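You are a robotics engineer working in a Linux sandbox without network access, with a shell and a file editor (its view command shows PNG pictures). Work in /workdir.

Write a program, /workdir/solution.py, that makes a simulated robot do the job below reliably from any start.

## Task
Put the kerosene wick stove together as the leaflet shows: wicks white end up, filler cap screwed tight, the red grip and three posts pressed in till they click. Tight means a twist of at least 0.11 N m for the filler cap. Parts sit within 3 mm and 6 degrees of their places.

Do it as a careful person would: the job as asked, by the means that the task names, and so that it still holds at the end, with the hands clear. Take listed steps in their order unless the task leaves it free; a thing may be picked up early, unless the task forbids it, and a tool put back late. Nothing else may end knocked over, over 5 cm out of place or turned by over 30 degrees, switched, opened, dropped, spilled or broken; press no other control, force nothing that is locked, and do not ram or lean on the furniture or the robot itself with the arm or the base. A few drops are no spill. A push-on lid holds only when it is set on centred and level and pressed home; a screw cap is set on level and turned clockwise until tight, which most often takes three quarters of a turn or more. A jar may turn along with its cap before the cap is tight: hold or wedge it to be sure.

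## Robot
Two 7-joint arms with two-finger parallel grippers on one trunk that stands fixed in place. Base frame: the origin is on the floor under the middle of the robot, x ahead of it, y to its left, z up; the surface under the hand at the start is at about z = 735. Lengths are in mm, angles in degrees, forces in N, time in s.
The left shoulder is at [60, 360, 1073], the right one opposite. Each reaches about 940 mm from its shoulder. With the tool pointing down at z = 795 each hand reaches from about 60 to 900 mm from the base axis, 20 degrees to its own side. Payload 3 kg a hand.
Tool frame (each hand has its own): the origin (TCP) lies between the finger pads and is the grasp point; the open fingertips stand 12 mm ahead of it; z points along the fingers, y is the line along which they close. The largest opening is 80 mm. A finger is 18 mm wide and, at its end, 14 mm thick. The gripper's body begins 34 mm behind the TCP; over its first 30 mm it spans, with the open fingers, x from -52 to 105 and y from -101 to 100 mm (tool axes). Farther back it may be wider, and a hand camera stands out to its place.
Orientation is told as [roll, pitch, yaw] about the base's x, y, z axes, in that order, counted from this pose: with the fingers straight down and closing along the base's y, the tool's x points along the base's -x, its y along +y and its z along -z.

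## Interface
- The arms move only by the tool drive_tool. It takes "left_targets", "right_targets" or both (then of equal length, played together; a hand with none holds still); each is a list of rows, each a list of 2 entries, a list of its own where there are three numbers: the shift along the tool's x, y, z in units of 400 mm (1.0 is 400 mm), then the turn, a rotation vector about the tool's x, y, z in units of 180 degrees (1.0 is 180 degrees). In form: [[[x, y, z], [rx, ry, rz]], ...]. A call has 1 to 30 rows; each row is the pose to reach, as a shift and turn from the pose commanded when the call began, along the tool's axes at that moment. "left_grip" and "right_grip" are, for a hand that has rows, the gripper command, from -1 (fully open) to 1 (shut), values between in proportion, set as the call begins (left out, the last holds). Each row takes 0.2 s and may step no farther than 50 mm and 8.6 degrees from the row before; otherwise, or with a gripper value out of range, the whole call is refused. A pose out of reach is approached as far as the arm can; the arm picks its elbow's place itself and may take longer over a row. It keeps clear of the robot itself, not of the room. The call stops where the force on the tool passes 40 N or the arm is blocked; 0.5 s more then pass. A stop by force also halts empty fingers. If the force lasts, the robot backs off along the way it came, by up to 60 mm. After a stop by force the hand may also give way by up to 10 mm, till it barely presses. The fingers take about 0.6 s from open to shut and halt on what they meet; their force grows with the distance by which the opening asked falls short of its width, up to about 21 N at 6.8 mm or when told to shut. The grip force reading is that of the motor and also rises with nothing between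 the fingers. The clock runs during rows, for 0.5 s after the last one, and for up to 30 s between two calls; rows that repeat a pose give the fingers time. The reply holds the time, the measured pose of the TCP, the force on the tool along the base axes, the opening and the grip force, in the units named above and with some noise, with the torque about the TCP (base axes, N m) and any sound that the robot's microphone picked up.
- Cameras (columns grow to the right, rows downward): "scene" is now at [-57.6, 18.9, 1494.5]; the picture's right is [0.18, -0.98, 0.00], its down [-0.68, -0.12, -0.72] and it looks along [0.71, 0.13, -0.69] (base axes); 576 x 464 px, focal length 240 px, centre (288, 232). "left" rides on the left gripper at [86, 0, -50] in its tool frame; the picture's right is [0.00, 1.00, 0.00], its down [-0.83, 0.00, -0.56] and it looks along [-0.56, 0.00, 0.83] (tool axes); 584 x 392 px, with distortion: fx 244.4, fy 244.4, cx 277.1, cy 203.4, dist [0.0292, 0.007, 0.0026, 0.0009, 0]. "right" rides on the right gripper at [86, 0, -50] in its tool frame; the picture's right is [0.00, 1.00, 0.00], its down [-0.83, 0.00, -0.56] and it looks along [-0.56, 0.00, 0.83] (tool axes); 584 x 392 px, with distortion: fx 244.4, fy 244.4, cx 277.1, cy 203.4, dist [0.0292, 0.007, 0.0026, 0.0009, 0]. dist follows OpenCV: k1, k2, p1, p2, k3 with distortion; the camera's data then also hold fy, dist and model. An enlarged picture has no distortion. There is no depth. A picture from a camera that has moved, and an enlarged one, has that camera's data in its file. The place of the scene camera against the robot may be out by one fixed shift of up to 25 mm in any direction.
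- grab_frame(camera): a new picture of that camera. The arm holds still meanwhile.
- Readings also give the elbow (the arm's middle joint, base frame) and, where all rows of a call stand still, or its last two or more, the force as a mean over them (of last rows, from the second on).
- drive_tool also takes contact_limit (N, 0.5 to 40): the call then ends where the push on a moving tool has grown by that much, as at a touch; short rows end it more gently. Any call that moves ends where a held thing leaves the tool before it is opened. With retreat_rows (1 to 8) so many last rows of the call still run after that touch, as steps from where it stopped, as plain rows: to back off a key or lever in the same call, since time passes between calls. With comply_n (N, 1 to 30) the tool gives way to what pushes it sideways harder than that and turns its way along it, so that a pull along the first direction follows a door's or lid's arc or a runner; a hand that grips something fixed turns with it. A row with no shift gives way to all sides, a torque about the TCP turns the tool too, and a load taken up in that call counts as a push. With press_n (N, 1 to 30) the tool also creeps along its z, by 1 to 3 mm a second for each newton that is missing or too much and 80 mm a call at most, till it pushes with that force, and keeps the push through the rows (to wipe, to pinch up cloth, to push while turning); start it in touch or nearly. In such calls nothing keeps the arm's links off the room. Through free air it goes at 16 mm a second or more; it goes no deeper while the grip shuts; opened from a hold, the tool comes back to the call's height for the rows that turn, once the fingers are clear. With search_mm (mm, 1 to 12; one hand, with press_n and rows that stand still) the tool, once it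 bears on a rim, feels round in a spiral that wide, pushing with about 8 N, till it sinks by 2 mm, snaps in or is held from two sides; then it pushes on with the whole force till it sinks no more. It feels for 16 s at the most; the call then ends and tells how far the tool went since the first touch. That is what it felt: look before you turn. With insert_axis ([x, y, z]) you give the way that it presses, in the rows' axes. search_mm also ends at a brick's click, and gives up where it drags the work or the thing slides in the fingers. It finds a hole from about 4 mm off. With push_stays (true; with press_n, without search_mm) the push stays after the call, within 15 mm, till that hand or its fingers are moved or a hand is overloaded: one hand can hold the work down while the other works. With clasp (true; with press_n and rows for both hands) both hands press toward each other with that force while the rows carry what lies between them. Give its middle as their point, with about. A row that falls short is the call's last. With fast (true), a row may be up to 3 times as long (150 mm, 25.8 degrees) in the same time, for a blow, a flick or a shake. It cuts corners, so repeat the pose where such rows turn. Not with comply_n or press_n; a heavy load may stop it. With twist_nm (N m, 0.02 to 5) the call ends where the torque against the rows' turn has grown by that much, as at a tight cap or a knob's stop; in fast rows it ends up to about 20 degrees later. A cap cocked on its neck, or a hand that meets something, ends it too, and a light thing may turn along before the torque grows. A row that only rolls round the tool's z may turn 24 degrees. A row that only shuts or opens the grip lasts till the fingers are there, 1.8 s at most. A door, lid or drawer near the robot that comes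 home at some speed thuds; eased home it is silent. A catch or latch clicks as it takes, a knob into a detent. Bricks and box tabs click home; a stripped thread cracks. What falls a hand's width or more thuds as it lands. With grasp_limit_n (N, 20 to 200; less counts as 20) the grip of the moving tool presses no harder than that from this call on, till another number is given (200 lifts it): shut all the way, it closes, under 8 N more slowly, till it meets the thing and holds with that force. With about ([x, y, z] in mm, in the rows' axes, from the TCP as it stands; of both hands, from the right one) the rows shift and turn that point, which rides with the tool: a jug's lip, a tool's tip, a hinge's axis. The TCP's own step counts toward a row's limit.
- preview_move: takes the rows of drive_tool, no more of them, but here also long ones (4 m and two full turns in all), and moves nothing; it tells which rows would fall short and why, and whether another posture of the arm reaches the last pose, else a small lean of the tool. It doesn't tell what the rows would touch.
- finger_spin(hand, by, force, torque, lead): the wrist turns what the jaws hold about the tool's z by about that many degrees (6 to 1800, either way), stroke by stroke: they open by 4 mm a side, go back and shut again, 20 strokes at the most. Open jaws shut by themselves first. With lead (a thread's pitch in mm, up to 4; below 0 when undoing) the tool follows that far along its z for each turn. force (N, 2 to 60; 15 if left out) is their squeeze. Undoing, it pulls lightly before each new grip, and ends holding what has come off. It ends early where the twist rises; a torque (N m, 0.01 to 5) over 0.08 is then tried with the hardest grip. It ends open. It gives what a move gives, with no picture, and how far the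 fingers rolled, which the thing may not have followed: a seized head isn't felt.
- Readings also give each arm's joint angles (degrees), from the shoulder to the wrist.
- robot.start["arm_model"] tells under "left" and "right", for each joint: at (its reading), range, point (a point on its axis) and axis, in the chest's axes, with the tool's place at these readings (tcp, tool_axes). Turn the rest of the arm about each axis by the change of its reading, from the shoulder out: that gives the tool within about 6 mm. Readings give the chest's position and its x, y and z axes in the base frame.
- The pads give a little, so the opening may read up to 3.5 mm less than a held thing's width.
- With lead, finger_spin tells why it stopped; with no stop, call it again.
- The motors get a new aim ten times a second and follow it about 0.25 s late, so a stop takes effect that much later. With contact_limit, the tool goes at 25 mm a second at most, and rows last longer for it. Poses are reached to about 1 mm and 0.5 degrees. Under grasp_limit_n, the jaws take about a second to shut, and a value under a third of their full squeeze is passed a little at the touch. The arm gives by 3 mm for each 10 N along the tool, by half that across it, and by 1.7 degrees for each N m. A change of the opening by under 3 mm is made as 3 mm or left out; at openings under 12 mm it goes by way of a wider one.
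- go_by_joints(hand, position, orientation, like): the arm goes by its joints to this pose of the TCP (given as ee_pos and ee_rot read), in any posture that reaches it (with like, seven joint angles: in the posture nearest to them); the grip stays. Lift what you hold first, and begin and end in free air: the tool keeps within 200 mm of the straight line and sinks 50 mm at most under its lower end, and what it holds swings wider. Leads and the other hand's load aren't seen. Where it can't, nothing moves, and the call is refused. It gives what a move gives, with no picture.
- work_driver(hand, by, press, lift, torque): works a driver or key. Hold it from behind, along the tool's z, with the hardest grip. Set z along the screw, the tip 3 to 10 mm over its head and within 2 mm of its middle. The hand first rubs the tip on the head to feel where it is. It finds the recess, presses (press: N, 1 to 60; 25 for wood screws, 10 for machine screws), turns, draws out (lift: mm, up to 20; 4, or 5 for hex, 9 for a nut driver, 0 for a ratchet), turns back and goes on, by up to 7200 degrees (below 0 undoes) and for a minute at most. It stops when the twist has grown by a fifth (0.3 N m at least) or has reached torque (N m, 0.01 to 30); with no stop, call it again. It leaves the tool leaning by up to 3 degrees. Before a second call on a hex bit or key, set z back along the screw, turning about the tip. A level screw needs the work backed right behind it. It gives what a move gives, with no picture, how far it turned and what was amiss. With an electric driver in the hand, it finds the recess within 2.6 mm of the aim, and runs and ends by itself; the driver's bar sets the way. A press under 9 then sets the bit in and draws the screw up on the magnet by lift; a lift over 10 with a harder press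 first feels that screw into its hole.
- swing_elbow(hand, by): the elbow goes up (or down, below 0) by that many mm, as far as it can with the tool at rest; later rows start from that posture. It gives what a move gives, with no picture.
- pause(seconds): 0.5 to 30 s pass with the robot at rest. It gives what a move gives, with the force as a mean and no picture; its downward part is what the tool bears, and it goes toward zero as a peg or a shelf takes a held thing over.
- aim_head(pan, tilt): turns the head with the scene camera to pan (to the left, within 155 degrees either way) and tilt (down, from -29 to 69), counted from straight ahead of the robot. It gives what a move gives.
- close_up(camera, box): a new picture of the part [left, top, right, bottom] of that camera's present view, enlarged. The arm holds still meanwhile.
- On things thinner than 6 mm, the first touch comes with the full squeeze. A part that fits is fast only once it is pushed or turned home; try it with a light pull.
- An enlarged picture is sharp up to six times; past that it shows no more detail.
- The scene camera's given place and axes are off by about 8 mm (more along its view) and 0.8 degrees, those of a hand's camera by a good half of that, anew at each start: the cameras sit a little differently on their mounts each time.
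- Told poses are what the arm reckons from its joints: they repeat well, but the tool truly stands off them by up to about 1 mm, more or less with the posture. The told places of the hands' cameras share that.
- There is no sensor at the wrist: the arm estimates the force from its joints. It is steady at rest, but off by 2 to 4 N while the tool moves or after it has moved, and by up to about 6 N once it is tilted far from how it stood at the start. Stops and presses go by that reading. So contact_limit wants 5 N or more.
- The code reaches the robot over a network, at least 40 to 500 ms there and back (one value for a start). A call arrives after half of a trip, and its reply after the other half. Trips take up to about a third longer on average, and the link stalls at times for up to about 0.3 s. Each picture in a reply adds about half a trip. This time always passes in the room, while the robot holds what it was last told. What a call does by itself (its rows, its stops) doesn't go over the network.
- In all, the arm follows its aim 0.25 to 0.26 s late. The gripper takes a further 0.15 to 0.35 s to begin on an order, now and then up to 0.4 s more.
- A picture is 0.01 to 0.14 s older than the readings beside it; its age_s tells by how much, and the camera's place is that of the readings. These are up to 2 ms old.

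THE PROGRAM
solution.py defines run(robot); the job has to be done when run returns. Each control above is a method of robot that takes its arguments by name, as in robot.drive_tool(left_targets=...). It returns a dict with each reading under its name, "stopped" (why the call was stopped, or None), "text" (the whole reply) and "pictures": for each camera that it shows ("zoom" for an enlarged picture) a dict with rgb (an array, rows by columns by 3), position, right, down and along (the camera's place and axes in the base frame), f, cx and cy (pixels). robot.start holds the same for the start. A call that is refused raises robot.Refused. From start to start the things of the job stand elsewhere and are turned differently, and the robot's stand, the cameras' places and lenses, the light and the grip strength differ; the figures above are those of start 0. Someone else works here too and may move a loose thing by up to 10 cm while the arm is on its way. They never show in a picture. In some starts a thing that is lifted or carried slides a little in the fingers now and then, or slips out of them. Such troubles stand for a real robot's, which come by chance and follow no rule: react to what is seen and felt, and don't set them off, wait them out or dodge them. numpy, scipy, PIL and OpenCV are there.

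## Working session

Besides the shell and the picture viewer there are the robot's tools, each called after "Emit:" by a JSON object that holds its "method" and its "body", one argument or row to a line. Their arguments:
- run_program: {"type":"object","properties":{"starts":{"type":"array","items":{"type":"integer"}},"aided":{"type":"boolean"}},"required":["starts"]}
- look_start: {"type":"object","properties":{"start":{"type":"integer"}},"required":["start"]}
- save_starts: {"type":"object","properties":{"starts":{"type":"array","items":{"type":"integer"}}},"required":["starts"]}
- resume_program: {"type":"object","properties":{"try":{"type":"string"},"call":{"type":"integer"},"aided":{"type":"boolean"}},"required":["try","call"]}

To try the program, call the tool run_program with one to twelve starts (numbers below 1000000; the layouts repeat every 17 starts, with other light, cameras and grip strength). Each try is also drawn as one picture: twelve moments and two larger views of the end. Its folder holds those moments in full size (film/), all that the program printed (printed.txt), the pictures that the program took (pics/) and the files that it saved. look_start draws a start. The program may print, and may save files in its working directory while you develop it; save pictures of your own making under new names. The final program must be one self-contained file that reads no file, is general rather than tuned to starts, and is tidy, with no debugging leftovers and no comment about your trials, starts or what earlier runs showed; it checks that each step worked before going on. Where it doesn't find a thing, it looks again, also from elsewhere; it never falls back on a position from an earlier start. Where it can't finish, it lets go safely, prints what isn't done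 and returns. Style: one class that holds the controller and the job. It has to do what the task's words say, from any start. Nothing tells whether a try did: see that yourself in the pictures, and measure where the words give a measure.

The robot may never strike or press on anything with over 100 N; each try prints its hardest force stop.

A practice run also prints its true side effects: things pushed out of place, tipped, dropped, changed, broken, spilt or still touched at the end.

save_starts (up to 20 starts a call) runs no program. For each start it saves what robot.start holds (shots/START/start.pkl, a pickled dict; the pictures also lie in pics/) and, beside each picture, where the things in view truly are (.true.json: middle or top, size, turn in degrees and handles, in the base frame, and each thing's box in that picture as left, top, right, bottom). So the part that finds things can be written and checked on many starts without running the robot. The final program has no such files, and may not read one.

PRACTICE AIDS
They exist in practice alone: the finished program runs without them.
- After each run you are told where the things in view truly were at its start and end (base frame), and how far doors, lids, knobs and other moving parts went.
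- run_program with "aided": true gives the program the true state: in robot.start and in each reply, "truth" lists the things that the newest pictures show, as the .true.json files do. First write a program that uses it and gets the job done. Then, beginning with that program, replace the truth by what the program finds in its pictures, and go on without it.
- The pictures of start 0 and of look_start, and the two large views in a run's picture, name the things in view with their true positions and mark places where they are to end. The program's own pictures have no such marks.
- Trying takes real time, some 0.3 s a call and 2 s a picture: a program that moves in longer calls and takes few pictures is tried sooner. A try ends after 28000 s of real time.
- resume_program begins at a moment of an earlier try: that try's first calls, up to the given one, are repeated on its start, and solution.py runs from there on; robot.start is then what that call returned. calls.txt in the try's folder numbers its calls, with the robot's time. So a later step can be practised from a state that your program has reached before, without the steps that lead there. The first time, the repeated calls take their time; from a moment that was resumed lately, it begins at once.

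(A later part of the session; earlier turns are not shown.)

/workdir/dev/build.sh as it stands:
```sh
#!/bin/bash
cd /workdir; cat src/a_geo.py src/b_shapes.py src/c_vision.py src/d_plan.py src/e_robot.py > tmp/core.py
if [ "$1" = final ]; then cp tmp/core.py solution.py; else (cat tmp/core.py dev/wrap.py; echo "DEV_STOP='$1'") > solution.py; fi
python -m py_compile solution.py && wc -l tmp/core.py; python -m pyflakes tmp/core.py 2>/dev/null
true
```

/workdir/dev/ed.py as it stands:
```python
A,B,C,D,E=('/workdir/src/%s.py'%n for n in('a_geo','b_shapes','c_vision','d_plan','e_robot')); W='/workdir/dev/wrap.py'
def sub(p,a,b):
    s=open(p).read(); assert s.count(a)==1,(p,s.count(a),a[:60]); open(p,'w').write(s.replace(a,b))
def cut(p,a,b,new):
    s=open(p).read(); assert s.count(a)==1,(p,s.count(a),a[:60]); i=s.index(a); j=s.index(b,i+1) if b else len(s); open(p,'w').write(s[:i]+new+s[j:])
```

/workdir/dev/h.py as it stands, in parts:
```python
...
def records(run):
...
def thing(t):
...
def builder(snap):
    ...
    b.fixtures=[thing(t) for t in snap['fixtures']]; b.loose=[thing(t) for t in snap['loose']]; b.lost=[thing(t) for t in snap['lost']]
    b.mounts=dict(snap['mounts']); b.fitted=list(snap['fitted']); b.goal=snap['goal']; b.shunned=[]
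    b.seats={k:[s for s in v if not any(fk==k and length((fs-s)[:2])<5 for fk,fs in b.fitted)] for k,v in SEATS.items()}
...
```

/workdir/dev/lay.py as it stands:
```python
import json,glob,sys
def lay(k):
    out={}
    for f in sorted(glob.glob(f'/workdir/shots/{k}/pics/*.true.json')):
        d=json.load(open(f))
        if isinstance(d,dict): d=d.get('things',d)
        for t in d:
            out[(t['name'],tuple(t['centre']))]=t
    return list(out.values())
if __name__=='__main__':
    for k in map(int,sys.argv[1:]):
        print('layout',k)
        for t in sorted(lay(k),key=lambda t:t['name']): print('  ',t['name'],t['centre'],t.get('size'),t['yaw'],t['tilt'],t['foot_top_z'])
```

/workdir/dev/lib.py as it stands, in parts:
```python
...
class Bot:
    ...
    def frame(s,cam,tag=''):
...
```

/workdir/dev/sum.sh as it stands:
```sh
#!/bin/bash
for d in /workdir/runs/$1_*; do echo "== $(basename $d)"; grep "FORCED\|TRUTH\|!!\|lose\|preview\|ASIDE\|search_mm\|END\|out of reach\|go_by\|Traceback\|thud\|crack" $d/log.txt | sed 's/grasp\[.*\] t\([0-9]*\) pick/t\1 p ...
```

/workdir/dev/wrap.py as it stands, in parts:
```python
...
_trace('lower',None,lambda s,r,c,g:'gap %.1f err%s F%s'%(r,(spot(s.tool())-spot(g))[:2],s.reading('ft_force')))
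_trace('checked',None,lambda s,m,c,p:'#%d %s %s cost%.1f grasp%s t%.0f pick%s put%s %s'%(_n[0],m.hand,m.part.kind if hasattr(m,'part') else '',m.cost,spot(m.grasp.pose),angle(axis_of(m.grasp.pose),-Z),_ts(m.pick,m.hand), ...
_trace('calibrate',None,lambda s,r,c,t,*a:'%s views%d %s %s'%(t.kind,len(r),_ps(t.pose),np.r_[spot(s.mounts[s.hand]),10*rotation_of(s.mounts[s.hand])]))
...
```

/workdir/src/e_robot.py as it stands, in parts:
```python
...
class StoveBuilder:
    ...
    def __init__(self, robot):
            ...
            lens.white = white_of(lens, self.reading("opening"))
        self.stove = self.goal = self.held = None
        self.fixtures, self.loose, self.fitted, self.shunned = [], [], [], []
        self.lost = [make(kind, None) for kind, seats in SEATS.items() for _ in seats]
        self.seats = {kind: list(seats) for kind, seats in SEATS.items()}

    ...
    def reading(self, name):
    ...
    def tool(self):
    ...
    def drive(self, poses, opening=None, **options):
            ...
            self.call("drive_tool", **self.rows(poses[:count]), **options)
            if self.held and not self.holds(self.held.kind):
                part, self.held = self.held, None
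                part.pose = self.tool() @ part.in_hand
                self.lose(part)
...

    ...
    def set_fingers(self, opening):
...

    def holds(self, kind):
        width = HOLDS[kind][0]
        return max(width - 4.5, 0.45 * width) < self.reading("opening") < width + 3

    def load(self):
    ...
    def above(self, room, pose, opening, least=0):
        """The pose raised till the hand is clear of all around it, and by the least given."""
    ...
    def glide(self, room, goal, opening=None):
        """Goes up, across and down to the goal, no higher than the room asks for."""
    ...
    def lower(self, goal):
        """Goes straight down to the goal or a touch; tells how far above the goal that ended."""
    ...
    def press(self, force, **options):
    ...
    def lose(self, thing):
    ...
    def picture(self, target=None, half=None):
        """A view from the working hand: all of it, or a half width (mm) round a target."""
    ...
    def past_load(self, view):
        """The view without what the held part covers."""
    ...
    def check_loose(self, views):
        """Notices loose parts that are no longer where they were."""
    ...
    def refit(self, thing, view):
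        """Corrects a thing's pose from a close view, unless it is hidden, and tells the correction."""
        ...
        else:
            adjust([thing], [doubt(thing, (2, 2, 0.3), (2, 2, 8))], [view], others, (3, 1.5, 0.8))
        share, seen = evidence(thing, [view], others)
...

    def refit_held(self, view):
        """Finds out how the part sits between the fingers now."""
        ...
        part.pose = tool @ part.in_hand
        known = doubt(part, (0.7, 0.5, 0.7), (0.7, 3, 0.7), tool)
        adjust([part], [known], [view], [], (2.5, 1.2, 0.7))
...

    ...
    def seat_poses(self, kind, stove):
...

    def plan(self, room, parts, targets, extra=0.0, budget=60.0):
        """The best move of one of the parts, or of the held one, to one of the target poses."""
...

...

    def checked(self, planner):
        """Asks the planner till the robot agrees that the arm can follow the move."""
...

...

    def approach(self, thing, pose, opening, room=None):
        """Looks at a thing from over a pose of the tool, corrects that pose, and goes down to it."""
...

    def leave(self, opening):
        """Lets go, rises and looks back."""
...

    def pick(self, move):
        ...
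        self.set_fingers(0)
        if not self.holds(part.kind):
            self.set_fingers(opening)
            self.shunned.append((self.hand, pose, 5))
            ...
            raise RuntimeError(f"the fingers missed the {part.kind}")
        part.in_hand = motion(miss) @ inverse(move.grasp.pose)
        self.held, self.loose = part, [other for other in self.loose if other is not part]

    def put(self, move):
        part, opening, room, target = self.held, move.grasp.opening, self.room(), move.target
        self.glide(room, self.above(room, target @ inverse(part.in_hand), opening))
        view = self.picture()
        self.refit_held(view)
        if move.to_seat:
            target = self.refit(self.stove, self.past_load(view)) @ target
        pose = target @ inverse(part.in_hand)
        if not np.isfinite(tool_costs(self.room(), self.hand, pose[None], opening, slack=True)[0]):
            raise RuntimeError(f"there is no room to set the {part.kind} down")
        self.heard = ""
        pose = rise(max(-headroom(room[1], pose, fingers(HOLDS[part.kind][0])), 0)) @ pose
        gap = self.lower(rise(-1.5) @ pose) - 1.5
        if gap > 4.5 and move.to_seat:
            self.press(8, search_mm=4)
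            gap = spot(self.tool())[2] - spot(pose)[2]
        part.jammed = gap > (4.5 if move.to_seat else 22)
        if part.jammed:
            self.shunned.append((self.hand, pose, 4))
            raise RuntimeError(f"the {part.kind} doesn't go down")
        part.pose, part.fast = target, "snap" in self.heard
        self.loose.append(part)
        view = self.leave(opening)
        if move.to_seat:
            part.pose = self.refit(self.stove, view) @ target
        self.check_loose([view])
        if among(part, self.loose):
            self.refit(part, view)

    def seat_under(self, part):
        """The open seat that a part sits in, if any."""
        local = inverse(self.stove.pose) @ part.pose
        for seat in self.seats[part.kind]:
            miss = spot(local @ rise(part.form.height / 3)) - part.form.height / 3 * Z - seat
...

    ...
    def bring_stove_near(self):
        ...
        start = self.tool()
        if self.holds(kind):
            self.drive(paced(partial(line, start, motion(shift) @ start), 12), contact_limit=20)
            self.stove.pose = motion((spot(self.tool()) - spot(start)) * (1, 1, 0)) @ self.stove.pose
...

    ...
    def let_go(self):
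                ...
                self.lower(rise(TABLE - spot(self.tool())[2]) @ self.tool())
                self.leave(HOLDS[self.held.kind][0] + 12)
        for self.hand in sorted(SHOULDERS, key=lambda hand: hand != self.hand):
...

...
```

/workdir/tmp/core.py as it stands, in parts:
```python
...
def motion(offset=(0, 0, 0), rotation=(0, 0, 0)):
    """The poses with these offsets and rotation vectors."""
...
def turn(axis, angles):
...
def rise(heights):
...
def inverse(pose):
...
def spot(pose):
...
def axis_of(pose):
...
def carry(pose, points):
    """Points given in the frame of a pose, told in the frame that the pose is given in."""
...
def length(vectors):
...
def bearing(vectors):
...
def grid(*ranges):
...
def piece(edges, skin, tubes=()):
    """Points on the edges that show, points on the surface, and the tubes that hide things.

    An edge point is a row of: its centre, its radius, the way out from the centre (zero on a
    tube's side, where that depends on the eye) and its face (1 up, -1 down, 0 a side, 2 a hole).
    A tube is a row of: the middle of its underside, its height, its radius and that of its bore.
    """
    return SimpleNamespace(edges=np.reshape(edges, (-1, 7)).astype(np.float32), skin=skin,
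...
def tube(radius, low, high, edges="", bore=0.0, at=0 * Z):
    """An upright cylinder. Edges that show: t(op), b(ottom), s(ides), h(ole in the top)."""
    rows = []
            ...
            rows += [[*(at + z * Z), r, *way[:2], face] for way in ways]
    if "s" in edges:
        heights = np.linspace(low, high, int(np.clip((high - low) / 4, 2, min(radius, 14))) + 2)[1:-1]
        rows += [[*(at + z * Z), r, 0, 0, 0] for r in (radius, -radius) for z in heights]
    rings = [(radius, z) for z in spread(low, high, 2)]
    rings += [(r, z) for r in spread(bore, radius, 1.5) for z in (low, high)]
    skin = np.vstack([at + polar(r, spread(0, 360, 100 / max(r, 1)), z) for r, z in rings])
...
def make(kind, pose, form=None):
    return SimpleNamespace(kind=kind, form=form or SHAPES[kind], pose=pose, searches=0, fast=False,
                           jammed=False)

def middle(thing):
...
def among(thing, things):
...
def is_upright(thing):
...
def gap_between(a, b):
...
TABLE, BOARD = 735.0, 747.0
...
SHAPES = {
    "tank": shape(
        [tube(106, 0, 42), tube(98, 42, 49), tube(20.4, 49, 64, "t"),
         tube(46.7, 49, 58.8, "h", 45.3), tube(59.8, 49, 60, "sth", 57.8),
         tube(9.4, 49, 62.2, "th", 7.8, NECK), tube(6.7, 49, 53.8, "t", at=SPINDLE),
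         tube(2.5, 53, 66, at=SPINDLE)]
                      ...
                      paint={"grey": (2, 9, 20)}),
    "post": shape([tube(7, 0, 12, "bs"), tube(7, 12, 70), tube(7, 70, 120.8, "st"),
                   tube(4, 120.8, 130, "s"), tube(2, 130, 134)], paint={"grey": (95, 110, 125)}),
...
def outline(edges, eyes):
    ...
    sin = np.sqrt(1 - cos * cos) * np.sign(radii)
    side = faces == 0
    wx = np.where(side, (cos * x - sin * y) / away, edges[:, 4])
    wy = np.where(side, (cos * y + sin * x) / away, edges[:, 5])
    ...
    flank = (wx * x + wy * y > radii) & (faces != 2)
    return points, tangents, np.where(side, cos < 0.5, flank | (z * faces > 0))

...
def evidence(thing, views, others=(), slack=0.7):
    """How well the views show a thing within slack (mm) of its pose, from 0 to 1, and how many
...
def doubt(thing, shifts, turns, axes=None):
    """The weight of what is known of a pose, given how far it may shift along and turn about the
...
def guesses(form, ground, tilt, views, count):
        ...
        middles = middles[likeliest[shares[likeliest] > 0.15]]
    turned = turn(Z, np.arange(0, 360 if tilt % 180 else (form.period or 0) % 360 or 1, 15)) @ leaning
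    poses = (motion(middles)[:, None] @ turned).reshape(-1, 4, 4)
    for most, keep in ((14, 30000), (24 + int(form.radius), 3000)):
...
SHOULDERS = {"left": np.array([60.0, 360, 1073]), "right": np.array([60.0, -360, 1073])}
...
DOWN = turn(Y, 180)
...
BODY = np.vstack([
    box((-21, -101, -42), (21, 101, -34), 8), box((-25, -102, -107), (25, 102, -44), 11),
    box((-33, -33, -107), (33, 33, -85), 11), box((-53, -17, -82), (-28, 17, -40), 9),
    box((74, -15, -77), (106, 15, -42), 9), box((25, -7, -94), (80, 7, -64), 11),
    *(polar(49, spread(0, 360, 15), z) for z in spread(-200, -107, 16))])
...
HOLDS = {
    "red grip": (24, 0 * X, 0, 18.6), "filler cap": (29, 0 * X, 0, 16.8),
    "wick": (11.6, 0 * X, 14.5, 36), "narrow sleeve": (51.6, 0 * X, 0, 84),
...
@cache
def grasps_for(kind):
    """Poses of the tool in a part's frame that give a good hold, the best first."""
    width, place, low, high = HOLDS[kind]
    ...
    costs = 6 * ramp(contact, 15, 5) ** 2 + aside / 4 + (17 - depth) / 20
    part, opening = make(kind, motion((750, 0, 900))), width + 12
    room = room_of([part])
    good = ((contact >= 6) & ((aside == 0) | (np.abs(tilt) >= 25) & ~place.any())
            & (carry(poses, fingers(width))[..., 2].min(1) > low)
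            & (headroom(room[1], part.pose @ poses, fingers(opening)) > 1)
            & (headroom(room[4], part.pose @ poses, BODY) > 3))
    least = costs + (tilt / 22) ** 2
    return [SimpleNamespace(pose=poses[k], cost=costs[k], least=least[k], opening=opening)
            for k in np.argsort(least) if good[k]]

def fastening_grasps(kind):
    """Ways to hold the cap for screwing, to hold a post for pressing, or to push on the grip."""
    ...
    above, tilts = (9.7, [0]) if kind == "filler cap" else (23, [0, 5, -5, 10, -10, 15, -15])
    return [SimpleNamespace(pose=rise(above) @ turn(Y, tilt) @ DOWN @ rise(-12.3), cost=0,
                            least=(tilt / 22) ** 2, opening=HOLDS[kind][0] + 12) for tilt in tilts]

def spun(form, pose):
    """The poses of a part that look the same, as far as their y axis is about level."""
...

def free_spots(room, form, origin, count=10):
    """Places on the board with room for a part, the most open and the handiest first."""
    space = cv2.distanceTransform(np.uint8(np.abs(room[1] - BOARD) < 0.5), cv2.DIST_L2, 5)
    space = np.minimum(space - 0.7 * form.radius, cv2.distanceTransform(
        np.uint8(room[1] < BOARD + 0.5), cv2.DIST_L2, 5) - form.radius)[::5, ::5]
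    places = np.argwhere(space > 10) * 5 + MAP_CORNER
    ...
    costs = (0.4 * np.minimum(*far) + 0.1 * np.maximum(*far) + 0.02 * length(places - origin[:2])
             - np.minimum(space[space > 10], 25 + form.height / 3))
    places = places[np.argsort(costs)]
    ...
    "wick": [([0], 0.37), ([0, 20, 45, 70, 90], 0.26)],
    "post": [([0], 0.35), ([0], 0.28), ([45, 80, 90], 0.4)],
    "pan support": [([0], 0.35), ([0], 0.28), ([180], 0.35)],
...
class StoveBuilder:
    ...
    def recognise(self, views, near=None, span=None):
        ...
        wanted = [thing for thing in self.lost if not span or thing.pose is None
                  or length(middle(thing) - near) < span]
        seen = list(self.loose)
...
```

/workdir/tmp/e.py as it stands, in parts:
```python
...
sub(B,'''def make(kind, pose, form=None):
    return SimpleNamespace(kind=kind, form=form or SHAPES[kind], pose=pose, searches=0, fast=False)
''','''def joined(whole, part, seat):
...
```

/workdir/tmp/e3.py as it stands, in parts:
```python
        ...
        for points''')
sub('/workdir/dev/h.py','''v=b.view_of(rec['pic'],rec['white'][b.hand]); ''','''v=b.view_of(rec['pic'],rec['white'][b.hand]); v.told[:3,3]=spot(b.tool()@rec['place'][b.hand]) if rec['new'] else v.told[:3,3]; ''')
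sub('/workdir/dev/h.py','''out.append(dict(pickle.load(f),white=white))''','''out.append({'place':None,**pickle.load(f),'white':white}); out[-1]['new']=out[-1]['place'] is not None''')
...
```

```bash
cd /workdir && python - <<'EOF'
import sys; sys.path.insert(0,'dev')
from ed import *
sub(E,"or length(middle(thing) - near) < span]","or length((middle(thing) - near)[:2]) < span]")
sub(C,"""    turned = turn(Z, np.arange(0, 360 if tilt % 180 else (form.period or 0) % 360 or 1, 15)) @ leaning
    poses = (motion(middles)[:, None] @ turned).reshape(-1, 4, 4)""","""    step = 600 / max(form.height * np.sin(np.radians(tilt)), 40)
    yaws = np.arange(0, 360 if tilt % 180 else (form.period or 0) % 360 or 1, step)
    poses = (motion(middles)[:, None] @ turn(Z, yaws) @ leaning).reshape(-1, 4, 4)""")
sub(E,'"post": [([0], 0.35), ([0], 0.28), ([45, 80, 90], 0.4)],','"post": [([0], 0.35), ([0, 8, 45, 80, 90], 0.3)],')
EOF
dev/build.sh ""; sed -i 's/span=140 if .*$/span=140 if not any("recognise" in x for x in L[max(i-3,0):i]) else 240/' dev/r1.py; python dev/r1.py post '026_start0' '026_start13'
```

```text
1600 tmp/core.py
026_start0 297 140 2s ['[ 727. -220.  814.] t0@15 b0.52'] post [727.0, -220.0, 814.0] tilt 0
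026_start0 307 240 2s ['[ 727. -220.  814.] t0@-110 b0.40'] post [727.0, -220.0, 814.0] tilt 0
026_start0 324 140 2s ['[ 727. -220.  814.] t0@79 b0.54'] post [727.0, -220.0, 814.0] tilt 0
026_start0 334 240 2s ['[ 727. -220.  814.] t0@-177 b0.41'] post [727.0, -220.0, 814.0] tilt 0
026_start0 350 140 2s ['[ 731. -226.  815.] t7@-55 b0.47'] post [731.0, -226.0, 814.0] tilt 7
026_start0 360 240 11s ['[ 731. -226.  815.] t7@-56 b0.34'] post [731.0, -226.0, 814.0] tilt 7
026_start0 376 140 2s ['[ 731. -226.  814.] t8@-59 b0.48'] post [731.0, -226.0, 814.0] tilt 8
026_start0 401 140 8s ['[ 764. -153.  754.] t90@-54 b0.38'] post [727.0, -175.0, 814.0] tilt 0
026_start0 412 240 12s ['[ 761. -137.  754.] t90@130 b0.32'] post [727.0, -175.0, 814.0] tilt 0
026_start0 442 240 12s ['[ 762. -151.  754.] t90@-54 b0.36'] post [727.0, -175.0, 814.0] tilt 0
026_start0 451 240 12s ['[ 759. -137.  754.] t90@129 b0.31'] post [763.0, -152.0, 754.0] tilt 90
026_start0 463 140 10s [] post [763.0, -152.0, 754.0] tilt 90
026_start0 473 240 13s ['[725. -98. 754.] t90@-58 b0.35'] post [763.0, -152.0, 754.0] tilt 90
026_start0 502 240 12s [] post [763.0, -152.0, 754.0] tilt 90
026_start0 512 240 12s ['[726. -96. 754.] t90@-57 b0.32'] post [763.0, -152.0, 754.0] tilt 90
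026_start0 541 240 11s [] post [763.0, -152.0, 754.0] tilt 90
026_start0 551 240 10s ['[646. -59. 830.] t10@-162 b0.32'] post [763.0, -152.0, 754.0] tilt 90
026_start0 583 240 10s ['[ 764. -153.  754.] t90@-54 b0.30'] post [763.0, -152.0, 754.0] tilt 90
026_start0 593 240 12s ['[725. -98. 754.] t90@-55 b0.32'] post [763.0, -152.0, 754.0] tilt 90
026_start13 452 140 1s ['[ 676. -215.  814.] t0@178 b0.52'] post [677.0, -215.0, 814.0] tilt 0
026_start13 462 240 1s ['[ 677. -215.  814.] t0@62 b0.45'] post [677.0, -215.0, 814.0] tilt 0
026_start13 479 140 1s ['[ 677. -215.  814.] t0@67 b0.53'] post [678.0, -215.0, 814.0] tilt 0
026_start13 489 240 1s ['[ 677. -214.  814.] t0@33 b0.42'] post [678.0, -215.0, 814.0] tilt 0
```

```bash
cd /workdir && python - <<'EOF'
import sys; sys.path.insert(0,'dev')
from ed import *
sub(B,'''    An edge point is a row of: its centre, its radius, the way out from the centre (zero on a
    tube's side, where that depends on the eye) and its face (1 up, -1 down, 0 a side, 2 a hole).
''','''    An edge point is a row of: its centre, its radius, the way out from the centre (zero on a
    tube's side, where that depends on the eye) and its face (1 up, -1 down, 2 a hole, 0 a side,
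    3 a side that mirrors the ground and so only shows from abreast).
''')
sub(B,'''    """An upright cylinder. Edges that show: t(op), b(ottom), s(ides), h(ole in the top)."""''',
'''    """An upright cylinder. Edges that show: t(op), b(ottom), h(ole), s(ides), m(irroring sides)."""''')
sub(B,'''    if "s" in edges:
        heights = np.linspace(low, high, int(np.clip((high - low) / 4, 2, min(radius, 14))) + 2)[1:-1]
        rows += [[*(at + z * Z), r, 0, 0, 0] for r in (radius, -radius) for z in heights]
''','''    heights = np.linspace(low, high, int(np.clip((high - low) / 4, 2, min(radius, 14))) + 2)[1:-1]
    for face in (face for mark, face in (("s", 0), ("m", 3)) if mark in edges):
        rows += [[*(at + z * Z), r, 0, 0, face] for r in (radius, -radius) for z in heights]
''')
sub(B,'tube(7, 12, 70), tube','tube(7, 12, 70, "m"), tube')
sub(C,"    side = faces == 0\n","    side = faces % 3 == 0\n")
sub(C,"""    return points, tangents, np.where(side, cos < 0.5, flank | (z * faces > 0))""","""    abreast = (cos < 0.5) & ((faces == 0) | (np.abs(z) < 0.7 * away))
    return points, tangents, np.where(side, abreast, flank | (z * faces > 0))""")
EOF
dev/build.sh ""; python dev/r1.py post '026_start0'
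```

```text
1602 tmp/core.py
026_start0 297 140 1s ['[ 727. -220.  814.] t0@15 b0.49'] post [727.0, -220.0, 814.0] tilt 0
026_start0 307 240 1s ['[ 727. -220.  814.] t0@-110 b0.38'] post [727.0, -220.0, 814.0] tilt 0
026_start0 324 140 1s ['[ 727. -220.  814.] t0@79 b0.51'] post [727.0, -220.0, 814.0] tilt 0
026_start0 334 240 1s ['[ 727. -220.  814.] t0@-177 b0.39'] post [727.0, -220.0, 814.0] tilt 0
026_start0 350 140 1s ['[ 731. -226.  815.] t7@-55 b0.44'] post [731.0, -226.0, 814.0] tilt 7
026_start0 360 240 9s ['[ 731. -226.  815.] t7@-56 b0.33'] post [731.0, -226.0, 814.0] tilt 7
026_start0 376 140 1s ['[ 731. -226.  814.] t8@-59 b0.46'] post [731.0, -226.0, 814.0] tilt 8
026_start0 401 140 8s ['[ 764. -153.  754.] t90@-54 b0.42'] post [727.0, -175.0, 814.0] tilt 0
026_start0 412 240 9s ['[ 764. -151.  754.] t90@-57 b0.36'] post [727.0, -175.0, 814.0] tilt 0
026_start0 442 240 8s ['[ 760. -148.  754.] t90@-54 b0.42'] post [727.0, -175.0, 814.0] tilt 0
026_start0 451 240 11s ['[ 764. -151.  754.] t90@-57 b0.36'] post [763.0, -152.0, 754.0] tilt 90
026_start0 463 140 8s [] post [763.0, -152.0, 754.0] tilt 90
026_start0 473 240 10s ['[ 762. -152.  754.] t90@-54 b0.37'] post [763.0, -152.0, 754.0] tilt 90
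026_start0 502 240 8s [] post [763.0, -152.0, 754.0] tilt 90
026_start0 512 240 9s ['[ 762. -149.  754.] t90@-54 b0.33'] post [763.0, -152.0, 754.0] tilt 90
026_start0 541 240 8s ['[ 764. -147.  754.] t90@-51 b0.32'] post [763.0, -152.0, 754.0] tilt 90
026_start0 551 240 8s ['[ 762. -151.  754.] t90@-54 b0.33'] post [763.0, -152.0, 754.0] tilt 90
026_start0 583 240 8s [] post [763.0, -152.0, 754.0] tilt 90
026_start0 593 240 12s ['[ 766. -154.  754.] t90@-54 b0.33'] post [763.0, -152.0, 754.0] tilt 90
```

```bash
cd /workdir && (awk '$1>=275 && $1<=300' runs/026_start1/log.txt; echo; awk '$1>=560 && $1<=635' runs/026_start1/log.txt; echo; awk '$1>=765 && $1<=813' runs/026_start1/log.txt; echo; awk '$1>=1455 && $1<=1560' runs/026_start1/log.txt) | cut -c1-175 | sed 's/call #[0-9]* drive_tool//; s/  */ /g'
```

```text
 277 63 [783.7 49.8 830.7] F[-0.1 -0.5 1.6] op22.6 stopped in row 6 (left hand): touch
 278 63 [783.3 49.6 830.1] F[-0.3 -0.3 1.5] op22.6 stopped in row 3 (left hand): touch
 278 63 lower gap 12.9 err[ 0.1 -0.1] F[-0.3 -0.3 1.5]
 296 63 {'press_n': 8, 'search_mm': 4} [781.9 49.2 820.2] F[ 1.1 -5.6 9.5] op22.6 the left tool went since the first touch: [-0.6, -0.9, -0.3]

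 560 80 refit #236 tank [741.3 124.5 747.0|t0@-124] d[ 0.2 0.1 -0. ] a0.0 ev0.51/0.72
 560 80 refit #236 wick [704.6 125.6 796.7|t0@-108] d[-0.7 0.2 -0.3] a0.2 ev0.47/0.55
 560 80 accept wick [-36. 0. 50.] off[-0.6 0.3 -0.3]
 573 81 checked #239 left wick cost1.3 grasp[ 0. 0. 35.] t0 pick[614 -98 770|t0@153 r-82 s638] put[724 156 832|t0@56 r-81 s607] 
 582 81 refit #242 wick [615.3 -98.6 735.0|t2@176] d[ 0.4 -1. -0. ] a1.6 ev0.63/0.76
 586 81 lower gap -0.6 err[-0.3 0.4] F[ 0.2 -1.2 1.9]
 593 82 refit_held #248 wick d[ 2.2 -0. 0.6] a2.9 rot[0. 2.9 0. ] ev0.27/0.36 op10.7
 593 82 refit #248 tank [742.1 124.1 747.0|t0@-124] d[ 0.8 -0.4 0. ] a0.0 ev0.59/0.71
 596 82 [723.7 155.2 857.3] F[ 0.2 -0.2 1.7] op10.7 stopped in row 3 (left hand): touch
 597 82 [724.5 155.5 857. ] F[0.5 0.4 1.3] op10.7 stopped in row 2 (left hand): touch
 597 82 lower gap 26.4 err[0.4 0.3] F[0.5 0.4 1.3]
 614 82 {'press_n': 8, 'search_mm': 4} [730. 154.9 849.3] F[ 0.9 -0.4 -0.3] op10.7 the left tool went since the first touch: [5.2, -0.3, -7.3] | st
 614 82 !! put RuntimeError("the wick doesn't go down")
 614 86 checked #253 left wick cost1.6 grasp[ 0.7 0. 35.1] t3 pick- put[671 370 782|t3@0 r44 s520] ASIDE
 627 86 refit_held #257 wick d[ 0.2 -0.1 -0.1] a0.4 rot[ 0. 0.4 -0. ] ev0.25/0.40 op10.7
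 630 86 [670.9 370.2 783.2] F[ 1.2 -0.9 1. ] op10.7 stopped in row 7 (left hand): touch
 630 86 lower gap 2.7 err[0.2 0.1] F[ 1.2 -0.9 1. ]
 632 86 lose wick [670.0 370.0 747.0|t0@0]

 773 107 refit #321 wick [697.8 -201.7 747.0|t1@-22] d[-1. -0.1 -0. ] a1.3 ev0.55/0.76
 777 107 lower gap -0.7 err[0. 0.2] F[-1.3 -2.4 -1. ]
 787 107 refit_held #327 wick d[ 0.4 -0.2 0.3] a0.3 rot[ 0.1 0.3 -0. ] ev0.47/0.33 op10.7
 787 107 refit #327 tank [742.0 119.2 747.0|t0@-108] d[ 0. -1.2 -0. ] a0.0 ev0.55/0.57
 790 107 [720.1 143.7 850.5] F[ 0.7 -1.8 -0.7] op10.7 stopped in row 5 (right hand): touch
 791 107 [718.4 144.7 849.4] F[ 0.9 -2.9 0.8] op10.7 stopped in row 3 (right hand): touch
 791 107 lower gap 19.2 err[-0.7 0.6] F[ 0.9 -2.9 0.8]
 809 107 {'press_n': 8, 'search_mm': 4} [719.2 144.6 829.9] F[-0.2 -4.8 9.8] op10.7 the right tool went since the first touch: [0.7, 0.0, -2.3]

 1460 309 refit #609 post [824.0 120.3 797.2|t4@-17] d[2.7 0.2 0.1] a2.4 ev0.55/0.47
 1464 309 lower gap 0.7 err[-0.5 0.3] F[ 1.6 -0.3 2. ]
 1469 309 refit_held #615 post d[ 2.3 0.1 -0.9] a1.2 rot[-0. 1.2 0. ] ev0.26/0.55 op13.3
 1469 309 refit #615 tank [743.4 120.3 747.0|t0@-125] d[ 0.1 0.3 -0. ] a0.0 ev0.59/0.14
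 1473 309 [827.5 119.8 927.2] F[-0.4 -0.9 2.7] op13.3 stopped in row 6 (left hand): touch
 1474 309 [826.9 119.5 927.3] F[-1. -0.9 2.9] op13.3 stopped in row 3 (left hand): touch
 1474 309 lower gap 18.4 err[ 0.1 -0.6] F[-1. -0.9 2.9]
 1492 309 {'press_n': 8, 'search_mm': 4} [826.9 120.4 925.3] F[ 1.8 -1.2 9.4] op13.3 the left tool went since the first touch: [0.2, 0.2, -2.0]
 1492 309 !! put RuntimeError("the post doesn't go down")
 1492 315 checked #620 left post cost3.0 grasp[ -0.5 0. 113.4] t21 pick- put[700 300 860|t21@-130 r-85 s603] ASIDE
 1508 315 refit_held #625 post d[ 0. 0.1 -0.1] a0.1 rot[-0.1 0. 0. ] ev0.22/0.55 op13.3
 1511 315 lower gap 0.4 err[ 0.2 -0.6] F[ 0.3 -0.6 2.7]
 1513 315 refit #629 post [700.1 299.0 747.0|t0@139] d[-0.3 -0.6 -0. ] a0.5 ev0.32/0.79
 1513 316 checked #630 left post cost2.9 grasp[ 0. 0. 108.8] t20 pick[699 300 856|t20@58 r-65 s527] put[827 120 906|t20@5 r-111 s655] 
 1517 316 refit #632 post [699.1 298.2 747.0|t1@118] d[-0.9 -0.6 0. ] a0.2 ev0.36/0.78
 1521 316 lower gap 0.2 err[0.1 0.4] F[ 0.7 -0.8 0.6]
 1529 316 refit_held #637 post d[-0.7 0.7 -0.2] a0.5 rot[-0.3 -0.4 -0.1] ev0.26/0.43 op13.3
 1529 316 refit #637 tank [743.7 119.6 747.0|t0@-125] d[ 0.3 -0.7 0. ] a0.1 ev0.56/0.15
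 1532 316 [828.1 118.7 923.8] F[ 1.6 -0.1 2.1] op13.3 stopped in row 6 (left hand): touch
 1533 316 [827.6 119. 923.8] F[ 1.4 -0.5 2. ] op13.3 stopped in row 3 (left hand): touch
 1533 316 lower gap 19.2 err[-0.5 -0.2] F[ 1.4 -0.5 2. ]
 1543 316 {'press_n': 8, 'search_mm': 4} [827.5 115.3 906.2] F[-0.1 -0.4 3.1] op13.3 the left tool went since the first touch: [0.2, -4.2, -17.6] | s
 1546 317 refit #643 tank [743.5 120.2 747.0|t0@-126] d[-0.2 0.6 0. ] a0.1 ev0.57/0.20
 1546 317 refit #643 post [826.4 119.0 797.0|t0@5] d[-1. -0.8 0. ] a0.1 ev0.70/0.67
 1546 317 checked #644 left cost2.0 grasp[ 0. 0. 112.8] t20 pick- put[827 120 910|t20@14 r-101 s660] 
 1548 317 refit #646 tank [743.6 120.2 747.0|t0@-127] d[0.1 0. 0. ] a0.2 ev0.53/0.21
 1551 317 lower gap 0.6 err[0.1 0.2] F[ 1.4 -0.2 2.1]
 1555 317 {'press_n': 24} [828.1 119.2 908.7] F[-2.9 1.5 24.4] op13.3 heard: snap
```

```bash
cd /workdir && cat > dev/g1.py <<'EOF'
import glob,re,sys,numpy as np
rows={}
for run in sorted(r for a in sys.argv[1:] for r in glob.glob('runs/'+a)):
    L=open(run+'/log.txt').read().split('\n')
    for i,l in enumerate(L):
        m=re.search(r'refit_held #(\d+) (.*?) d\[(.*?)\] a(\S+) rot\[(.*?)\] ev([\d.]+)',l)
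        if not m: continue
        seat=any('tank' in x for x in L[i+1:i+2])
        if not seat: continue
        g=next((float(re.search(r'gap (\S+)',x)[1]) for x in L[i:i+7] if 'lower gap' in x),None)
        if g is None: continue
        p=next((x for x in L[i::-1] if re.search(r'refit #\d+ '+m[2],x)),''); pa=re.search(r'\|t(\d+).* a(\S+)',p)
        s=next((re.search(r'touch: (\[.*?\])',x)[1] for x in L[i:i+8] if 'search_mm' in x and 'touch: [' in x),'')
        rows.setdefault(m[2],[]).append((float(m[5].split()[1]),float(pa[2]) if pa else 0,g,float(m[6]),run[5:],m[1],s))
for k,v in rows.items():
    a=np.array([x[:4] for x in v]); print(k,len(v),'rot sd %.2f mean %.2f'%(a[:,0].std(),a[:,0].mean()),'pick a rms %.2f'%np.sqrt((a[:,1]**2).mean()),'hits',(a[:,2]>6).sum())
    for x in v:
        if x[2]>6: print('    ',*x)
EOF
python dev/g1.py '024_*' '025_*' '026_*'
```

```text
red grip 18 rot sd 1.10 mean -0.55 pick a rms 0.53 hits 2
     0.9 0.6 11.1 0.62 025_start27 138 [-0.3, 0.1, -7.9]
     0.8 1.1 12.9 0.78 026_start1 141 [-0.6, -0.9, -0.3]
filler cap 18 rot sd 0.97 mean -0.03 pick a rms 0.42 hits 0
wick 109 rot sd 0.86 mean -0.05 pick a rms 0.79 hits 5
     0.1 3.2 17.4 0.54 024_start39 230 [0.2, -0.6, -0.8]
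     0.3 0.2 19.6 0.5 024_start77 168 [0.5, 3.8, -3.5]
     -0.4 0.2 15.8 0.23 024_start77 177 [-4.4, -5.1, -7.5]
     2.9 1.6 26.4 0.27 026_start1 248 [5.2, -0.3, -7.3]
     0.3 1.3 19.2 0.47 026_start1 327 [0.7, 0.0, -2.3]
narrow sleeve 16 rot sd 0.36 mean 0.11 pick a rms 0.30 hits 0
wide sleeve 16 rot sd 0.33 mean 0.17 pick a rms 0.42 hits 0
drum 17 rot sd 0.43 mean 0.26 pick a rms 0.42 hits 1
     0.2 0.2 6.8 0.44 025_start33 298 [0.1, 5.2, -0.4]
spreader 16 rot sd 0.64 mean 0.18 pick a rms 0.75 hits 0
post 50 rot sd 0.62 mean 0.10 pick a rms 1.05 hits 4
     1.8 1.3 19.1 0.34 024_start28 330 [-1.0, -1.2, -16.0]
     0.9 2.3 19.3 0.3 025_start31 397 [-0.7, 0.3, -15.6]
     1.2 2.4 18.4 0.26 026_start1 615 [0.2, 0.2, -2.0]
     -0.4 0.2 19.2 0.26 026_start1 637 [0.2, -4.2, -17.6]
pan support 16 rot sd 0.32 mean -0.29 pick a rms 0.38 hits 0
```

```bash
cd /workdir && python - <<'EOF'
import sys; sys.path.insert(0,'dev')
from ed import *
sub(B,'''    return SimpleNamespace(kind=kind, form=form or SHAPES[kind], pose=pose, searches=0, fast=False,
                           jammed=False)''','''    return SimpleNamespace(kind=kind, form=form or SHAPES[kind], pose=pose, searches=0, fast=False)''')
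sub(D,'''@cache
def grasps_for(kind):''','''def grasp_at(pose, width, cost=0.0, tilt=0.0):
    """A pose of the tool in a part's frame. Any move with it costs at least its least."""
    return SimpleNamespace(pose=pose, width=width, opening=width + 12, cost=cost,
                           least=cost + (tilt / 22) ** 2)


@cache
def grasps_for(kind):''')
sub(D,'''    part, opening = make(kind, motion((750, 0, 900))), width + 12
''','''    part = make(kind, motion((750, 0, 900)))
''')
sub(D,"part.pose @ poses, fingers(opening)) > 1)","part.pose @ poses, fingers(width + 12)) > 1)")
cut(D,"    least = costs + (tilt / 22) ** 2\n","def fastening_grasps",'''    return sorted((grasp_at(poses[k], width, costs[k], tilt[k]) for k in np.flatnonzero(good)),
                  key=lambda grasp: grasp.least)


@cache
def crosswise_grasps(kind):
    """Ways to lift a fallen part by its middle: across its girth, or by its two ends."""
    form, grasps = SHAPES[kind], []
    side = rise(form.height / 2) @ turn(Y, 90)
    for yaw, tilt, aside in grid(range(0, 360, 90), range(-60, 61, 15), (0, -5, 5)):
        width = form.height if yaw % 180 else 2 * form.radius
        pose = side @ turn(Z, yaw) @ motion((aside, 0, max(15.5 - form.radius, 0)), tilt * Y) @ DOWN
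        if width < 66:
            grasps.append(grasp_at(pose, width, abs(aside) / 2 + (yaw % 180) / 45))
    return sorted(grasps, key=lambda grasp: grasp.least)


''')
cut(D,"    return [SimpleNamespace(pose=rise(above)","def spun",'''    return [grasp_at(rise(above) @ turn(Y, tilt) @ DOWN @ rise(-12.3), HOLDS[kind][0], 0, tilt)
            for tilt in tilts]


''')
sub(D,'''def free_spots(room, form, origin, count=10):
    """Places on the board with room for a part, the most open and the handiest first."""''','''def free_spots(room, radius, height, origin, count=10):
    """Places on the board with room for a part, the most open and the handiest first."""''')
sub(D,"space - 0.7 * form.radius","space - 0.7 * radius"); sub(D,"5) - form.radius)[::5","5) - radius)[::5"); sub(D,"25 + form.height / 3","25 + height / 3")

sub(E,"        self.fixtures, self.loose, self.fitted, self.shunned = [], [], [], []\n","        self.fixtures, self.loose, self.fitted, self.shunned, self.jams = [], [], [], [], []\n")
sub(E,'''            if self.held and not self.holds(self.held.kind):
                part, self.held = self.held, None
''','''            if self.held and not self.holds(self.held.grasp):
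                part, self.held, self.jams = self.held, None, []
''')
sub(E,'''    def holds(self, kind):
        width = HOLDS[kind][0]
        return max(width - 4.5, 0.45 * width) < self.reading("opening") < width + 3
''','''    def holds(self, grasp):
        return max(grasp.width - 4.5, 0.45 * grasp.width) < self.reading("opening") < grasp.width + 3
''')
sub(E,"doubt(thing, (2, 2, 0.3), (2, 2, 8))","doubt(thing, (2, 2, 0.3), (0.4, 0.4, 8))")
sub(E,"(0.7, 3, 0.7), tool)","(0.7, 4 if self.jams else 1, 0.7), tool)")
cut(E,"    def plan(self, room","    def checked(",'''    def plan(self, room, parts, grasps, targets, extra=0.0, budget=60.0):
        """The best move of one of the parts, or of the held one, to one of the target poses."""
        if self.held:
            grasps = [grasp_at(inverse(self.held.in_hand), self.held.grasp.width)]
            hands, sources, owners = [self.hand], None, parts
        else:
            sources = [spun(part.form, part.pose) for part in parts]
            owners = [part for part, poses in zip(parts, sources) for _ in poses]
            hands, sources = SHOULDERS, np.concatenate(sources)
        move = cheapest(room, hands, grasps, sources, targets, self.shunned, extra, budget)
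        if move:
            move.part = owners[move.source]
        return move

    def plan_aside(self, parts, stove, ghosts=(), without=(), budget=60.0):
        """The best move to a free spot from which the part can get to its seat later on."""
        form, kind, grasps = parts[0].form, parts[0].kind, grasps_for(parts[0].kind)
        room, seats = self.room(without, [*ghosts, *self.jams]), self.seat_poses(kind, stove)
        spots = [spun(form, pose)
                 for pose in free_spots(room, form.radius, form.height, middle(parts[0]))]
        if not spots:
            return None
        onward = [cheapest(room, SHOULDERS, grasps, poses, seats, [], budget=20) for poses in spots]
        extra = np.array([(move.cost if move else 30) + rank / 10
                          for rank, move in enumerate(onward) for _ in spots[rank]])
        return self.plan(self.room(without), parts, grasps, np.concatenate(spots), extra, budget)

    def plan_move(self, parts, without=()):
        """The best move that takes one of the parts to a seat, at once or by way of a free spot."""
        kind = parts[0].kind
        move = self.plan(self.room(without), parts, grasps_for(kind),
                         self.seat_poses(kind, self.stove.pose))
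        if move and move.cost < 11 and not self.jams:
            return move
        budget = 60 if self.held else move.cost - 8 if move else 29
        return self.plan_aside(parts, self.stove.pose, (), without, budget) or move

    def plan_lay(self, parts, without=()):
        """The best move that lays a fallen part in the open, with its top toward the robot."""
        form, parts = parts[0].form, [part for part in parts if self.held or not is_upright(part)]
        room, lying = self.room(without), rise(form.radius) @ turn(Y, -90) @ rise(-form.height / 2)
        spots = free_spots(self.room(without, self.jams), form.height / 2 + 10, 30, PARKED_BETWEEN, 5)
        if not parts or not len(spots):
            return None
        targets = np.concatenate([spun(form, pose @ lying) for pose in spots])
        return self.plan(room, parts, crosswise_grasps(parts[0].kind), targets)

    def plan_clearing(self, planner, parts):
        """Plans to set aside a thing that is in the way of the move that a planner would make."""
        others = [part for part in self.loose if not among(part, parts) and not self.held]
        others.sort(key=lambda other: min(gap_between(other, t) for t in [self.stove, *parts]))
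        for count in (1, 2, 3, 5, len(others)) if others else ():
            if wish := planner(parts, others[:count]):
                ends, opening = np.array([wish.pick, wish.put]), wish.grasp.opening
                hand = carry(ends, np.vstack([fingers(opening), BODY])).reshape(-1, 3)
                for other in sorted(others[:count], key=lambda other: -tool_costs(
                        room_of([other]), wish.hand, ends, opening).sum()):
                    low = hand[hand[:, 2] < BOARD + other.form.height + 30]
                    ghost = make("hand", np.eye(4), piece([], low))
                    if move := self.plan_aside([other], self.stove.pose, [ghost]):
                        return move
        return None

    def plan_next(self, kind):
        """Plans the next move of a part of this kind, or of a thing that is in its way."""
        parts = [self.held] if self.held else [part for part in self.loose if part.kind == kind]
        fallen = [part for part in parts if not is_upright(part)]
        move = (fallen and self.plan_move(fallen) or self.plan_move(parts)
                or self.plan_clearing(self.plan_move, parts)
                or self.plan_lay(parts) or self.plan_clearing(self.plan_lay, parts))
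        if not move:
            self.shunned = []
            if not self.held:
                self.lose(parts[0])
            raise RuntimeError(f"there is no way to get the {kind} to its place")
        return move

''')
sub(E,"PARKED_BETWEEN","middle(self.stove)")
sub(E,'''        self.held = None
        self.set_fingers(opening)
        clear''','''        self.held, self.jams = None, []
        self.set_fingers(opening)
        clear''')
sub(E,"        if not self.holds(part.kind):\n            self.set_fingers(opening)","        if not self.holds(move.grasp):\n            self.set_fingers(opening)")
sub(E,"        part.in_hand = motion(miss) @ inverse(move.grasp.pose)\n","        part.grasp, part.in_hand = move.grasp, motion(miss) @ inverse(move.grasp.pose)\n")
cut(E,"    def put(self, move):","    def seat_under(",'''    def put(self, move):
        """Sets the held part into its seat or on the board, and looks whether it stays there."""
        part, opening, room, target = self.held, move.grasp.opening, self.room(), move.target
        to_seat = spot(target)[2] > BOARD + 40
        self.glide(room, self.above(room, target @ inverse(part.in_hand), opening))
        view = self.picture()
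        self.refit_held(view)
        view = self.past_load(view)
        if to_seat:
            target = self.refit(self.stove, view) @ target
        pose = target @ inverse(part.in_hand)
        self.check_room(view, pose, opening)
        pose = rise(max(-headroom(room[1], pose, fingers(move.grasp.width)), 0)) @ pose
        self.heard, jam = "", make(part.kind, target)
        jam.gap = self.lower(rise(-1.5) @ pose) - 1.5
        if jam.gap > 4.5 and to_seat:
            self.press(8, search_mm=4)
            jam.gap = spot(self.tool())[2] - spot(pose)[2]
        # A touch that comes as early as it did elsewhere shows that the part slid in the fingers.
        if jam.gap > 4.5 and (to_seat or all(abs(jam.gap - other.gap) > 3 for other in self.jams)):
            self.jams.append(jam)
            self.shunned.append((self.hand, pose, 4))
            raise RuntimeError(f"the {part.kind} doesn't go down")
        part.pose, part.fast = target, "snap" in self.heard
        self.loose.append(part)
        view = self.leave(opening)
        if to_seat:
            part.pose = self.refit(self.stove, view) @ target
        self.check_loose([view])
        if among(part, self.loose):
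            self.refit(part, view)

''')
cut(E,"    def approach(self","    def leave(",'''    def check_room(self, view, pose, opening):
        """Makes sure that nothing in a view has moved, and that the hand fits at a pose."""
        self.check_loose([view])
        if self.lost:
            raise RuntimeError(f"the {self.lost[0].kind} has moved")
        if not np.isfinite(tool_costs(self.room(), self.hand, pose[None], opening, slack=True)[0]):
            raise RuntimeError("there is no room for the hand")

    def approach(self, thing, pose, opening):
        """Looks at a thing from over a pose of the tool, corrects that pose, and goes down to it."""
        room = self.room()
        self.glide(room, self.above(room, pose, opening, 45), opening)
        view = self.picture()
        pose = self.refit(thing, view) @ pose
        self.check_room(view, pose, opening)
        if self.lower(pose) > 2.5:
            self.shunned.append((self.hand, pose, 5))
            raise RuntimeError(f"the hand met something at the {thing.kind}")
        return pose

''')
sub(E,"        if self.holds(kind):\n","        if self.holds(move.grasp):\n")
sub(E,"self.leave(HOLDS[self.held.kind][0] + 12)","self.leave(self.held.grasp.opening)")
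s=open(W).read().replace("'ASIDE' if not getattr(m,'to_seat',1) else ''","'ASIDE' if hasattr(m,'part') and spot(m.target)[2]<BOARD+40 else ''"); open(W,'w').write(s)
s=open('dev/h.py').read().replace("b.shunned=[]","b.shunned=[]; b.jams=[]"); open('dev/h.py','w').write(s)
EOF
dev/build.sh ""; grep -n "to_seat\|jammed" src/*.py | grep -v "^src/e_robot.py:5[0-9][0-9]"
```

```text
1642 tmp/core.py
```

```bash
cd /workdir && cat > dev/p9.py <<'EOF'
# random fallen parts: can the planner get them to a seat?  p9.py kind n run...
from h import *
kind,N=sys.argv[1],int(sys.argv[2]); rnd=np.random.default_rng(1)
def solve(b,part,kind):
    seq=[]
    for _ in range(7):
        try: m=b.plan_next(kind)
        except RuntimeError: return seq+['FAIL']
        seat=spot(m.target)[2]>BOARD+40; m.part.pose=m.target
        seq.append('%s%s:%s/%.0f'%(m.hand[0],'' if m.part is part else '-'+m.part.kind[:4],'seat' if seat else 'aside' if is_upright(m.part) else 'lay',m.cost))
        if seat: return seq
    return seq+['LOOP']
for run in sys.argv[3:]:
    R=records('runs/'+run); need={'wick':4,'post':13,'red grip':0,'narrow sleeve':8,'wide sleeve':9,'drum':10,'filler cap':1}[kind]
    snap=next(r['snap'] for r in R if r['n']>0 and len(r['snap']['fitted'])==need and not r['snap']['held'] and not r['snap']['lost'] and r['snap']['goal'] is not None and length(spot(r['snap']['stove'][1])-r['snap']['goal'])<30)
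    done=0
    while done<N:
        b=builder(snap); parts=[p for p in b.loose if p.kind==kind]; part=parts[rnd.integers(len(parts))]
        b.loose=[p for p in b.loose if p.kind!=kind]; f=part.form; room=b.room(); c=middle(part)[:2]+rnd.normal(0,40,2)
        for z in (TABLE,BOARD):
            pose=motion((*c,z+f.radius))@turn(Z,rnd.uniform(0,360))@turn(Y,90)@rise(-f.height/2)
            if -.7<headroom(room[1],pose,f.hull)<1 and abs(room[1][cells(np.array(c))]-z)<1: break
        else: continue
        done+=1; part.pose=pose; b.loose.append(part); t0=time.time()
        print(run[4:],(middle(part)-spot(b.fixtures[1].pose)).round(0),'@%4.0f'%bearing(axis_of(pose)),*solve(b,part,kind),'%.0fs'%(time.time()-t0),flush=True)
EOF
(timeout 550 python dev/p9.py wick 5 025_start83 025_start31 024_start39 > tmp/o1 2>&1 & timeout 550 python dev/p9.py post 5 025_start83 025_start31 024_start39 > tmp/o2 2>&1; wait); cat tmp/o1 tmp/o2
```

```text
start83 [ -11. -347.    6.] @-162 l-drum:aside/1 r-wide:aside/13 r-post:aside/1 r-post:aside/1 l-post:aside/1 r:seat/28 157s
start83 [ -43. -395.    6.] @ 175 l-drum:aside/1 r-wide:aside/7 r:lay/8 l-wide:aside/6 r:seat/28 142s
start83 [ -25. -387.    6.] @-136 r-post:aside/0 l-drum:aside/2 r-wide:aside/2 r:seat/25 91s
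start83 [ -27. -346.    6.] @-114 r-post:aside/0 l-drum:aside/1 r-wide:aside/3 r:lay/10 r:seat/22 153s
start83 [ -37. -252.    7.] @ 112 FAIL 32s
start83 [  15. -391.    7.] @  83 r:seat/24 2s
start83 [ -17. -336.    7.] @ 109 FAIL 23s
start83 [  45. -230.    7.] @ -70 FAIL 28s
start83 [  11. -398.    7.] @ -78 r:seat/15 3s
start31 [ -52. -167.    7.] @  94 r:lay/18 r:seat/16 14s
start31 [ -74. -203.    7.] @-126 r:lay/11 r:seat/16 16s
start31 [-117. -114.    7.] @ -13 FAIL 15s
start31 [ -69. -410.    7.] @ 139 r:lay/12 r:seat/16 16s
start31 [  54. -383.    7.] @  33 FAIL 15s
start39 [-208. -385.   -5.] @ -69 r:lay/3 r:seat/23 57s
start39 [-129. -437.    7.] @-128 r:seat/18 10s
start39 [-127. -441.    7.] @ 180 l:seat/16 7s
start39 [ -96. -392.    7.] @  98 r:lay/7 r:seat/23 67s
start39 [-179. -447.   -5.] @  96 FAIL 59s
```

```bash
cd /workdir && python - <<'EOF'
import sys; sys.path.insert(0,'dev')
from ed import *
cut(D,"    for yaw, tilt, aside in grid(range(0, 360, 90)","    return sorted(grasps, key",'''    for yaw, tilt, off in grid(range(0, 360, 90), range(-60, 61, 15), (0, -0.2, 0.2, -0.4, 0.4)):
        width, span = np.roll([2 * form.radius, form.height], int(yaw) // 90)
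        place = (off * span, 0, max(15.5 - form.radius, 0))
        if width < 66:
            grasps.append(grasp_at(side @ turn(Z, yaw) @ motion(place, tilt * Y) @ DOWN, width,
                                   5 * abs(off) + yaw % 180 / 45))
''')
EOF
dev/build.sh ""; cat > dev/c3.py <<'EOF'
# false alarms of check_loose in the views before a put
from h import *
import re
for run in [r for a in sys.argv[1:] for r in sorted(glob.glob('runs/'+a))]:
    ns={int(m) for m in re.findall(r'refit_held #(\d+)',open(run+'/log.txt').read())}; out=[]
    for r in records(run):
        if r['n'] not in ns: continue
        b=builder(r['snap']); b.reply=r['reply']; v=b.past_load(view(r))
        for p in b.loose:
            s,seen=evidence(p,[v],b.things(),1.2+length(middle(p)-spot(v.camera))/90)
            if seen>.5 and s<.33: out.append('#%d %s %.2f/%.2f d%.0f'%(r['n'],p.kind,s,seen,length(middle(p)-spot(v.camera))))
    print(run[5:],len(ns),out)
EOF
(timeout 550 python dev/c3.py '024_*' '025_*' '026_start0' > tmp/o1 2>&1 & timeout 550 python dev/p9.py post 5 025_start83 025_start31 024_start39 > tmp/o2 2>&1; wait); cat tmp/o1 tmp/o2
```

```text
1643 tmp/core.py
024_start28 17 []
024_start37 17 []
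024_start39 21 []
024_start41 17 []
024_start63 17 []
024_start77 21 []
025_start21 18 []
025_start27 19 []
025_start30 18 []
025_start31 21 ['#173 wick 0.33/0.66 d446']
025_start33 21 []
025_start83 19 []
026_start0 9 []
start83 [ -37. -252.    7.] @ 112 FAIL 33s
start83 [  15. -391.    7.] @  83 r:seat/24 3s
start83 [ -17. -336.    7.] @ 109 FAIL 25s
start83 [  45. -230.    7.] @ -70 FAIL 23s
start83 [  11. -398.    7.] @ -78 r:seat/15 2s
start31 [ -52. -167.    7.] @  94 FAIL 11s
start31 [ -74. -203.    7.] @-126 r:lay/11 r:seat/16 15s
start31 [-117. -114.    7.] @ -13 FAIL 10s
start31 [ -69. -410.    7.] @ 139 FAIL 15s
start31 [  54. -383.    7.] @  33 FAIL 10s
start39 [-208. -385.   -5.] @ -69 r:lay/3 r:seat/23 48s
start39 [-129. -437.    7.] @-128 r:seat/18 8s
start39 [-127. -441.    7.] @ 180 l:seat/16 8s
start39 [ -96. -392.    7.] @  98 r:lay/7 r:seat/23 53s
start39 [-179. -447.   -5.] @  96 r:lay/7 r:seat/23 53s
```

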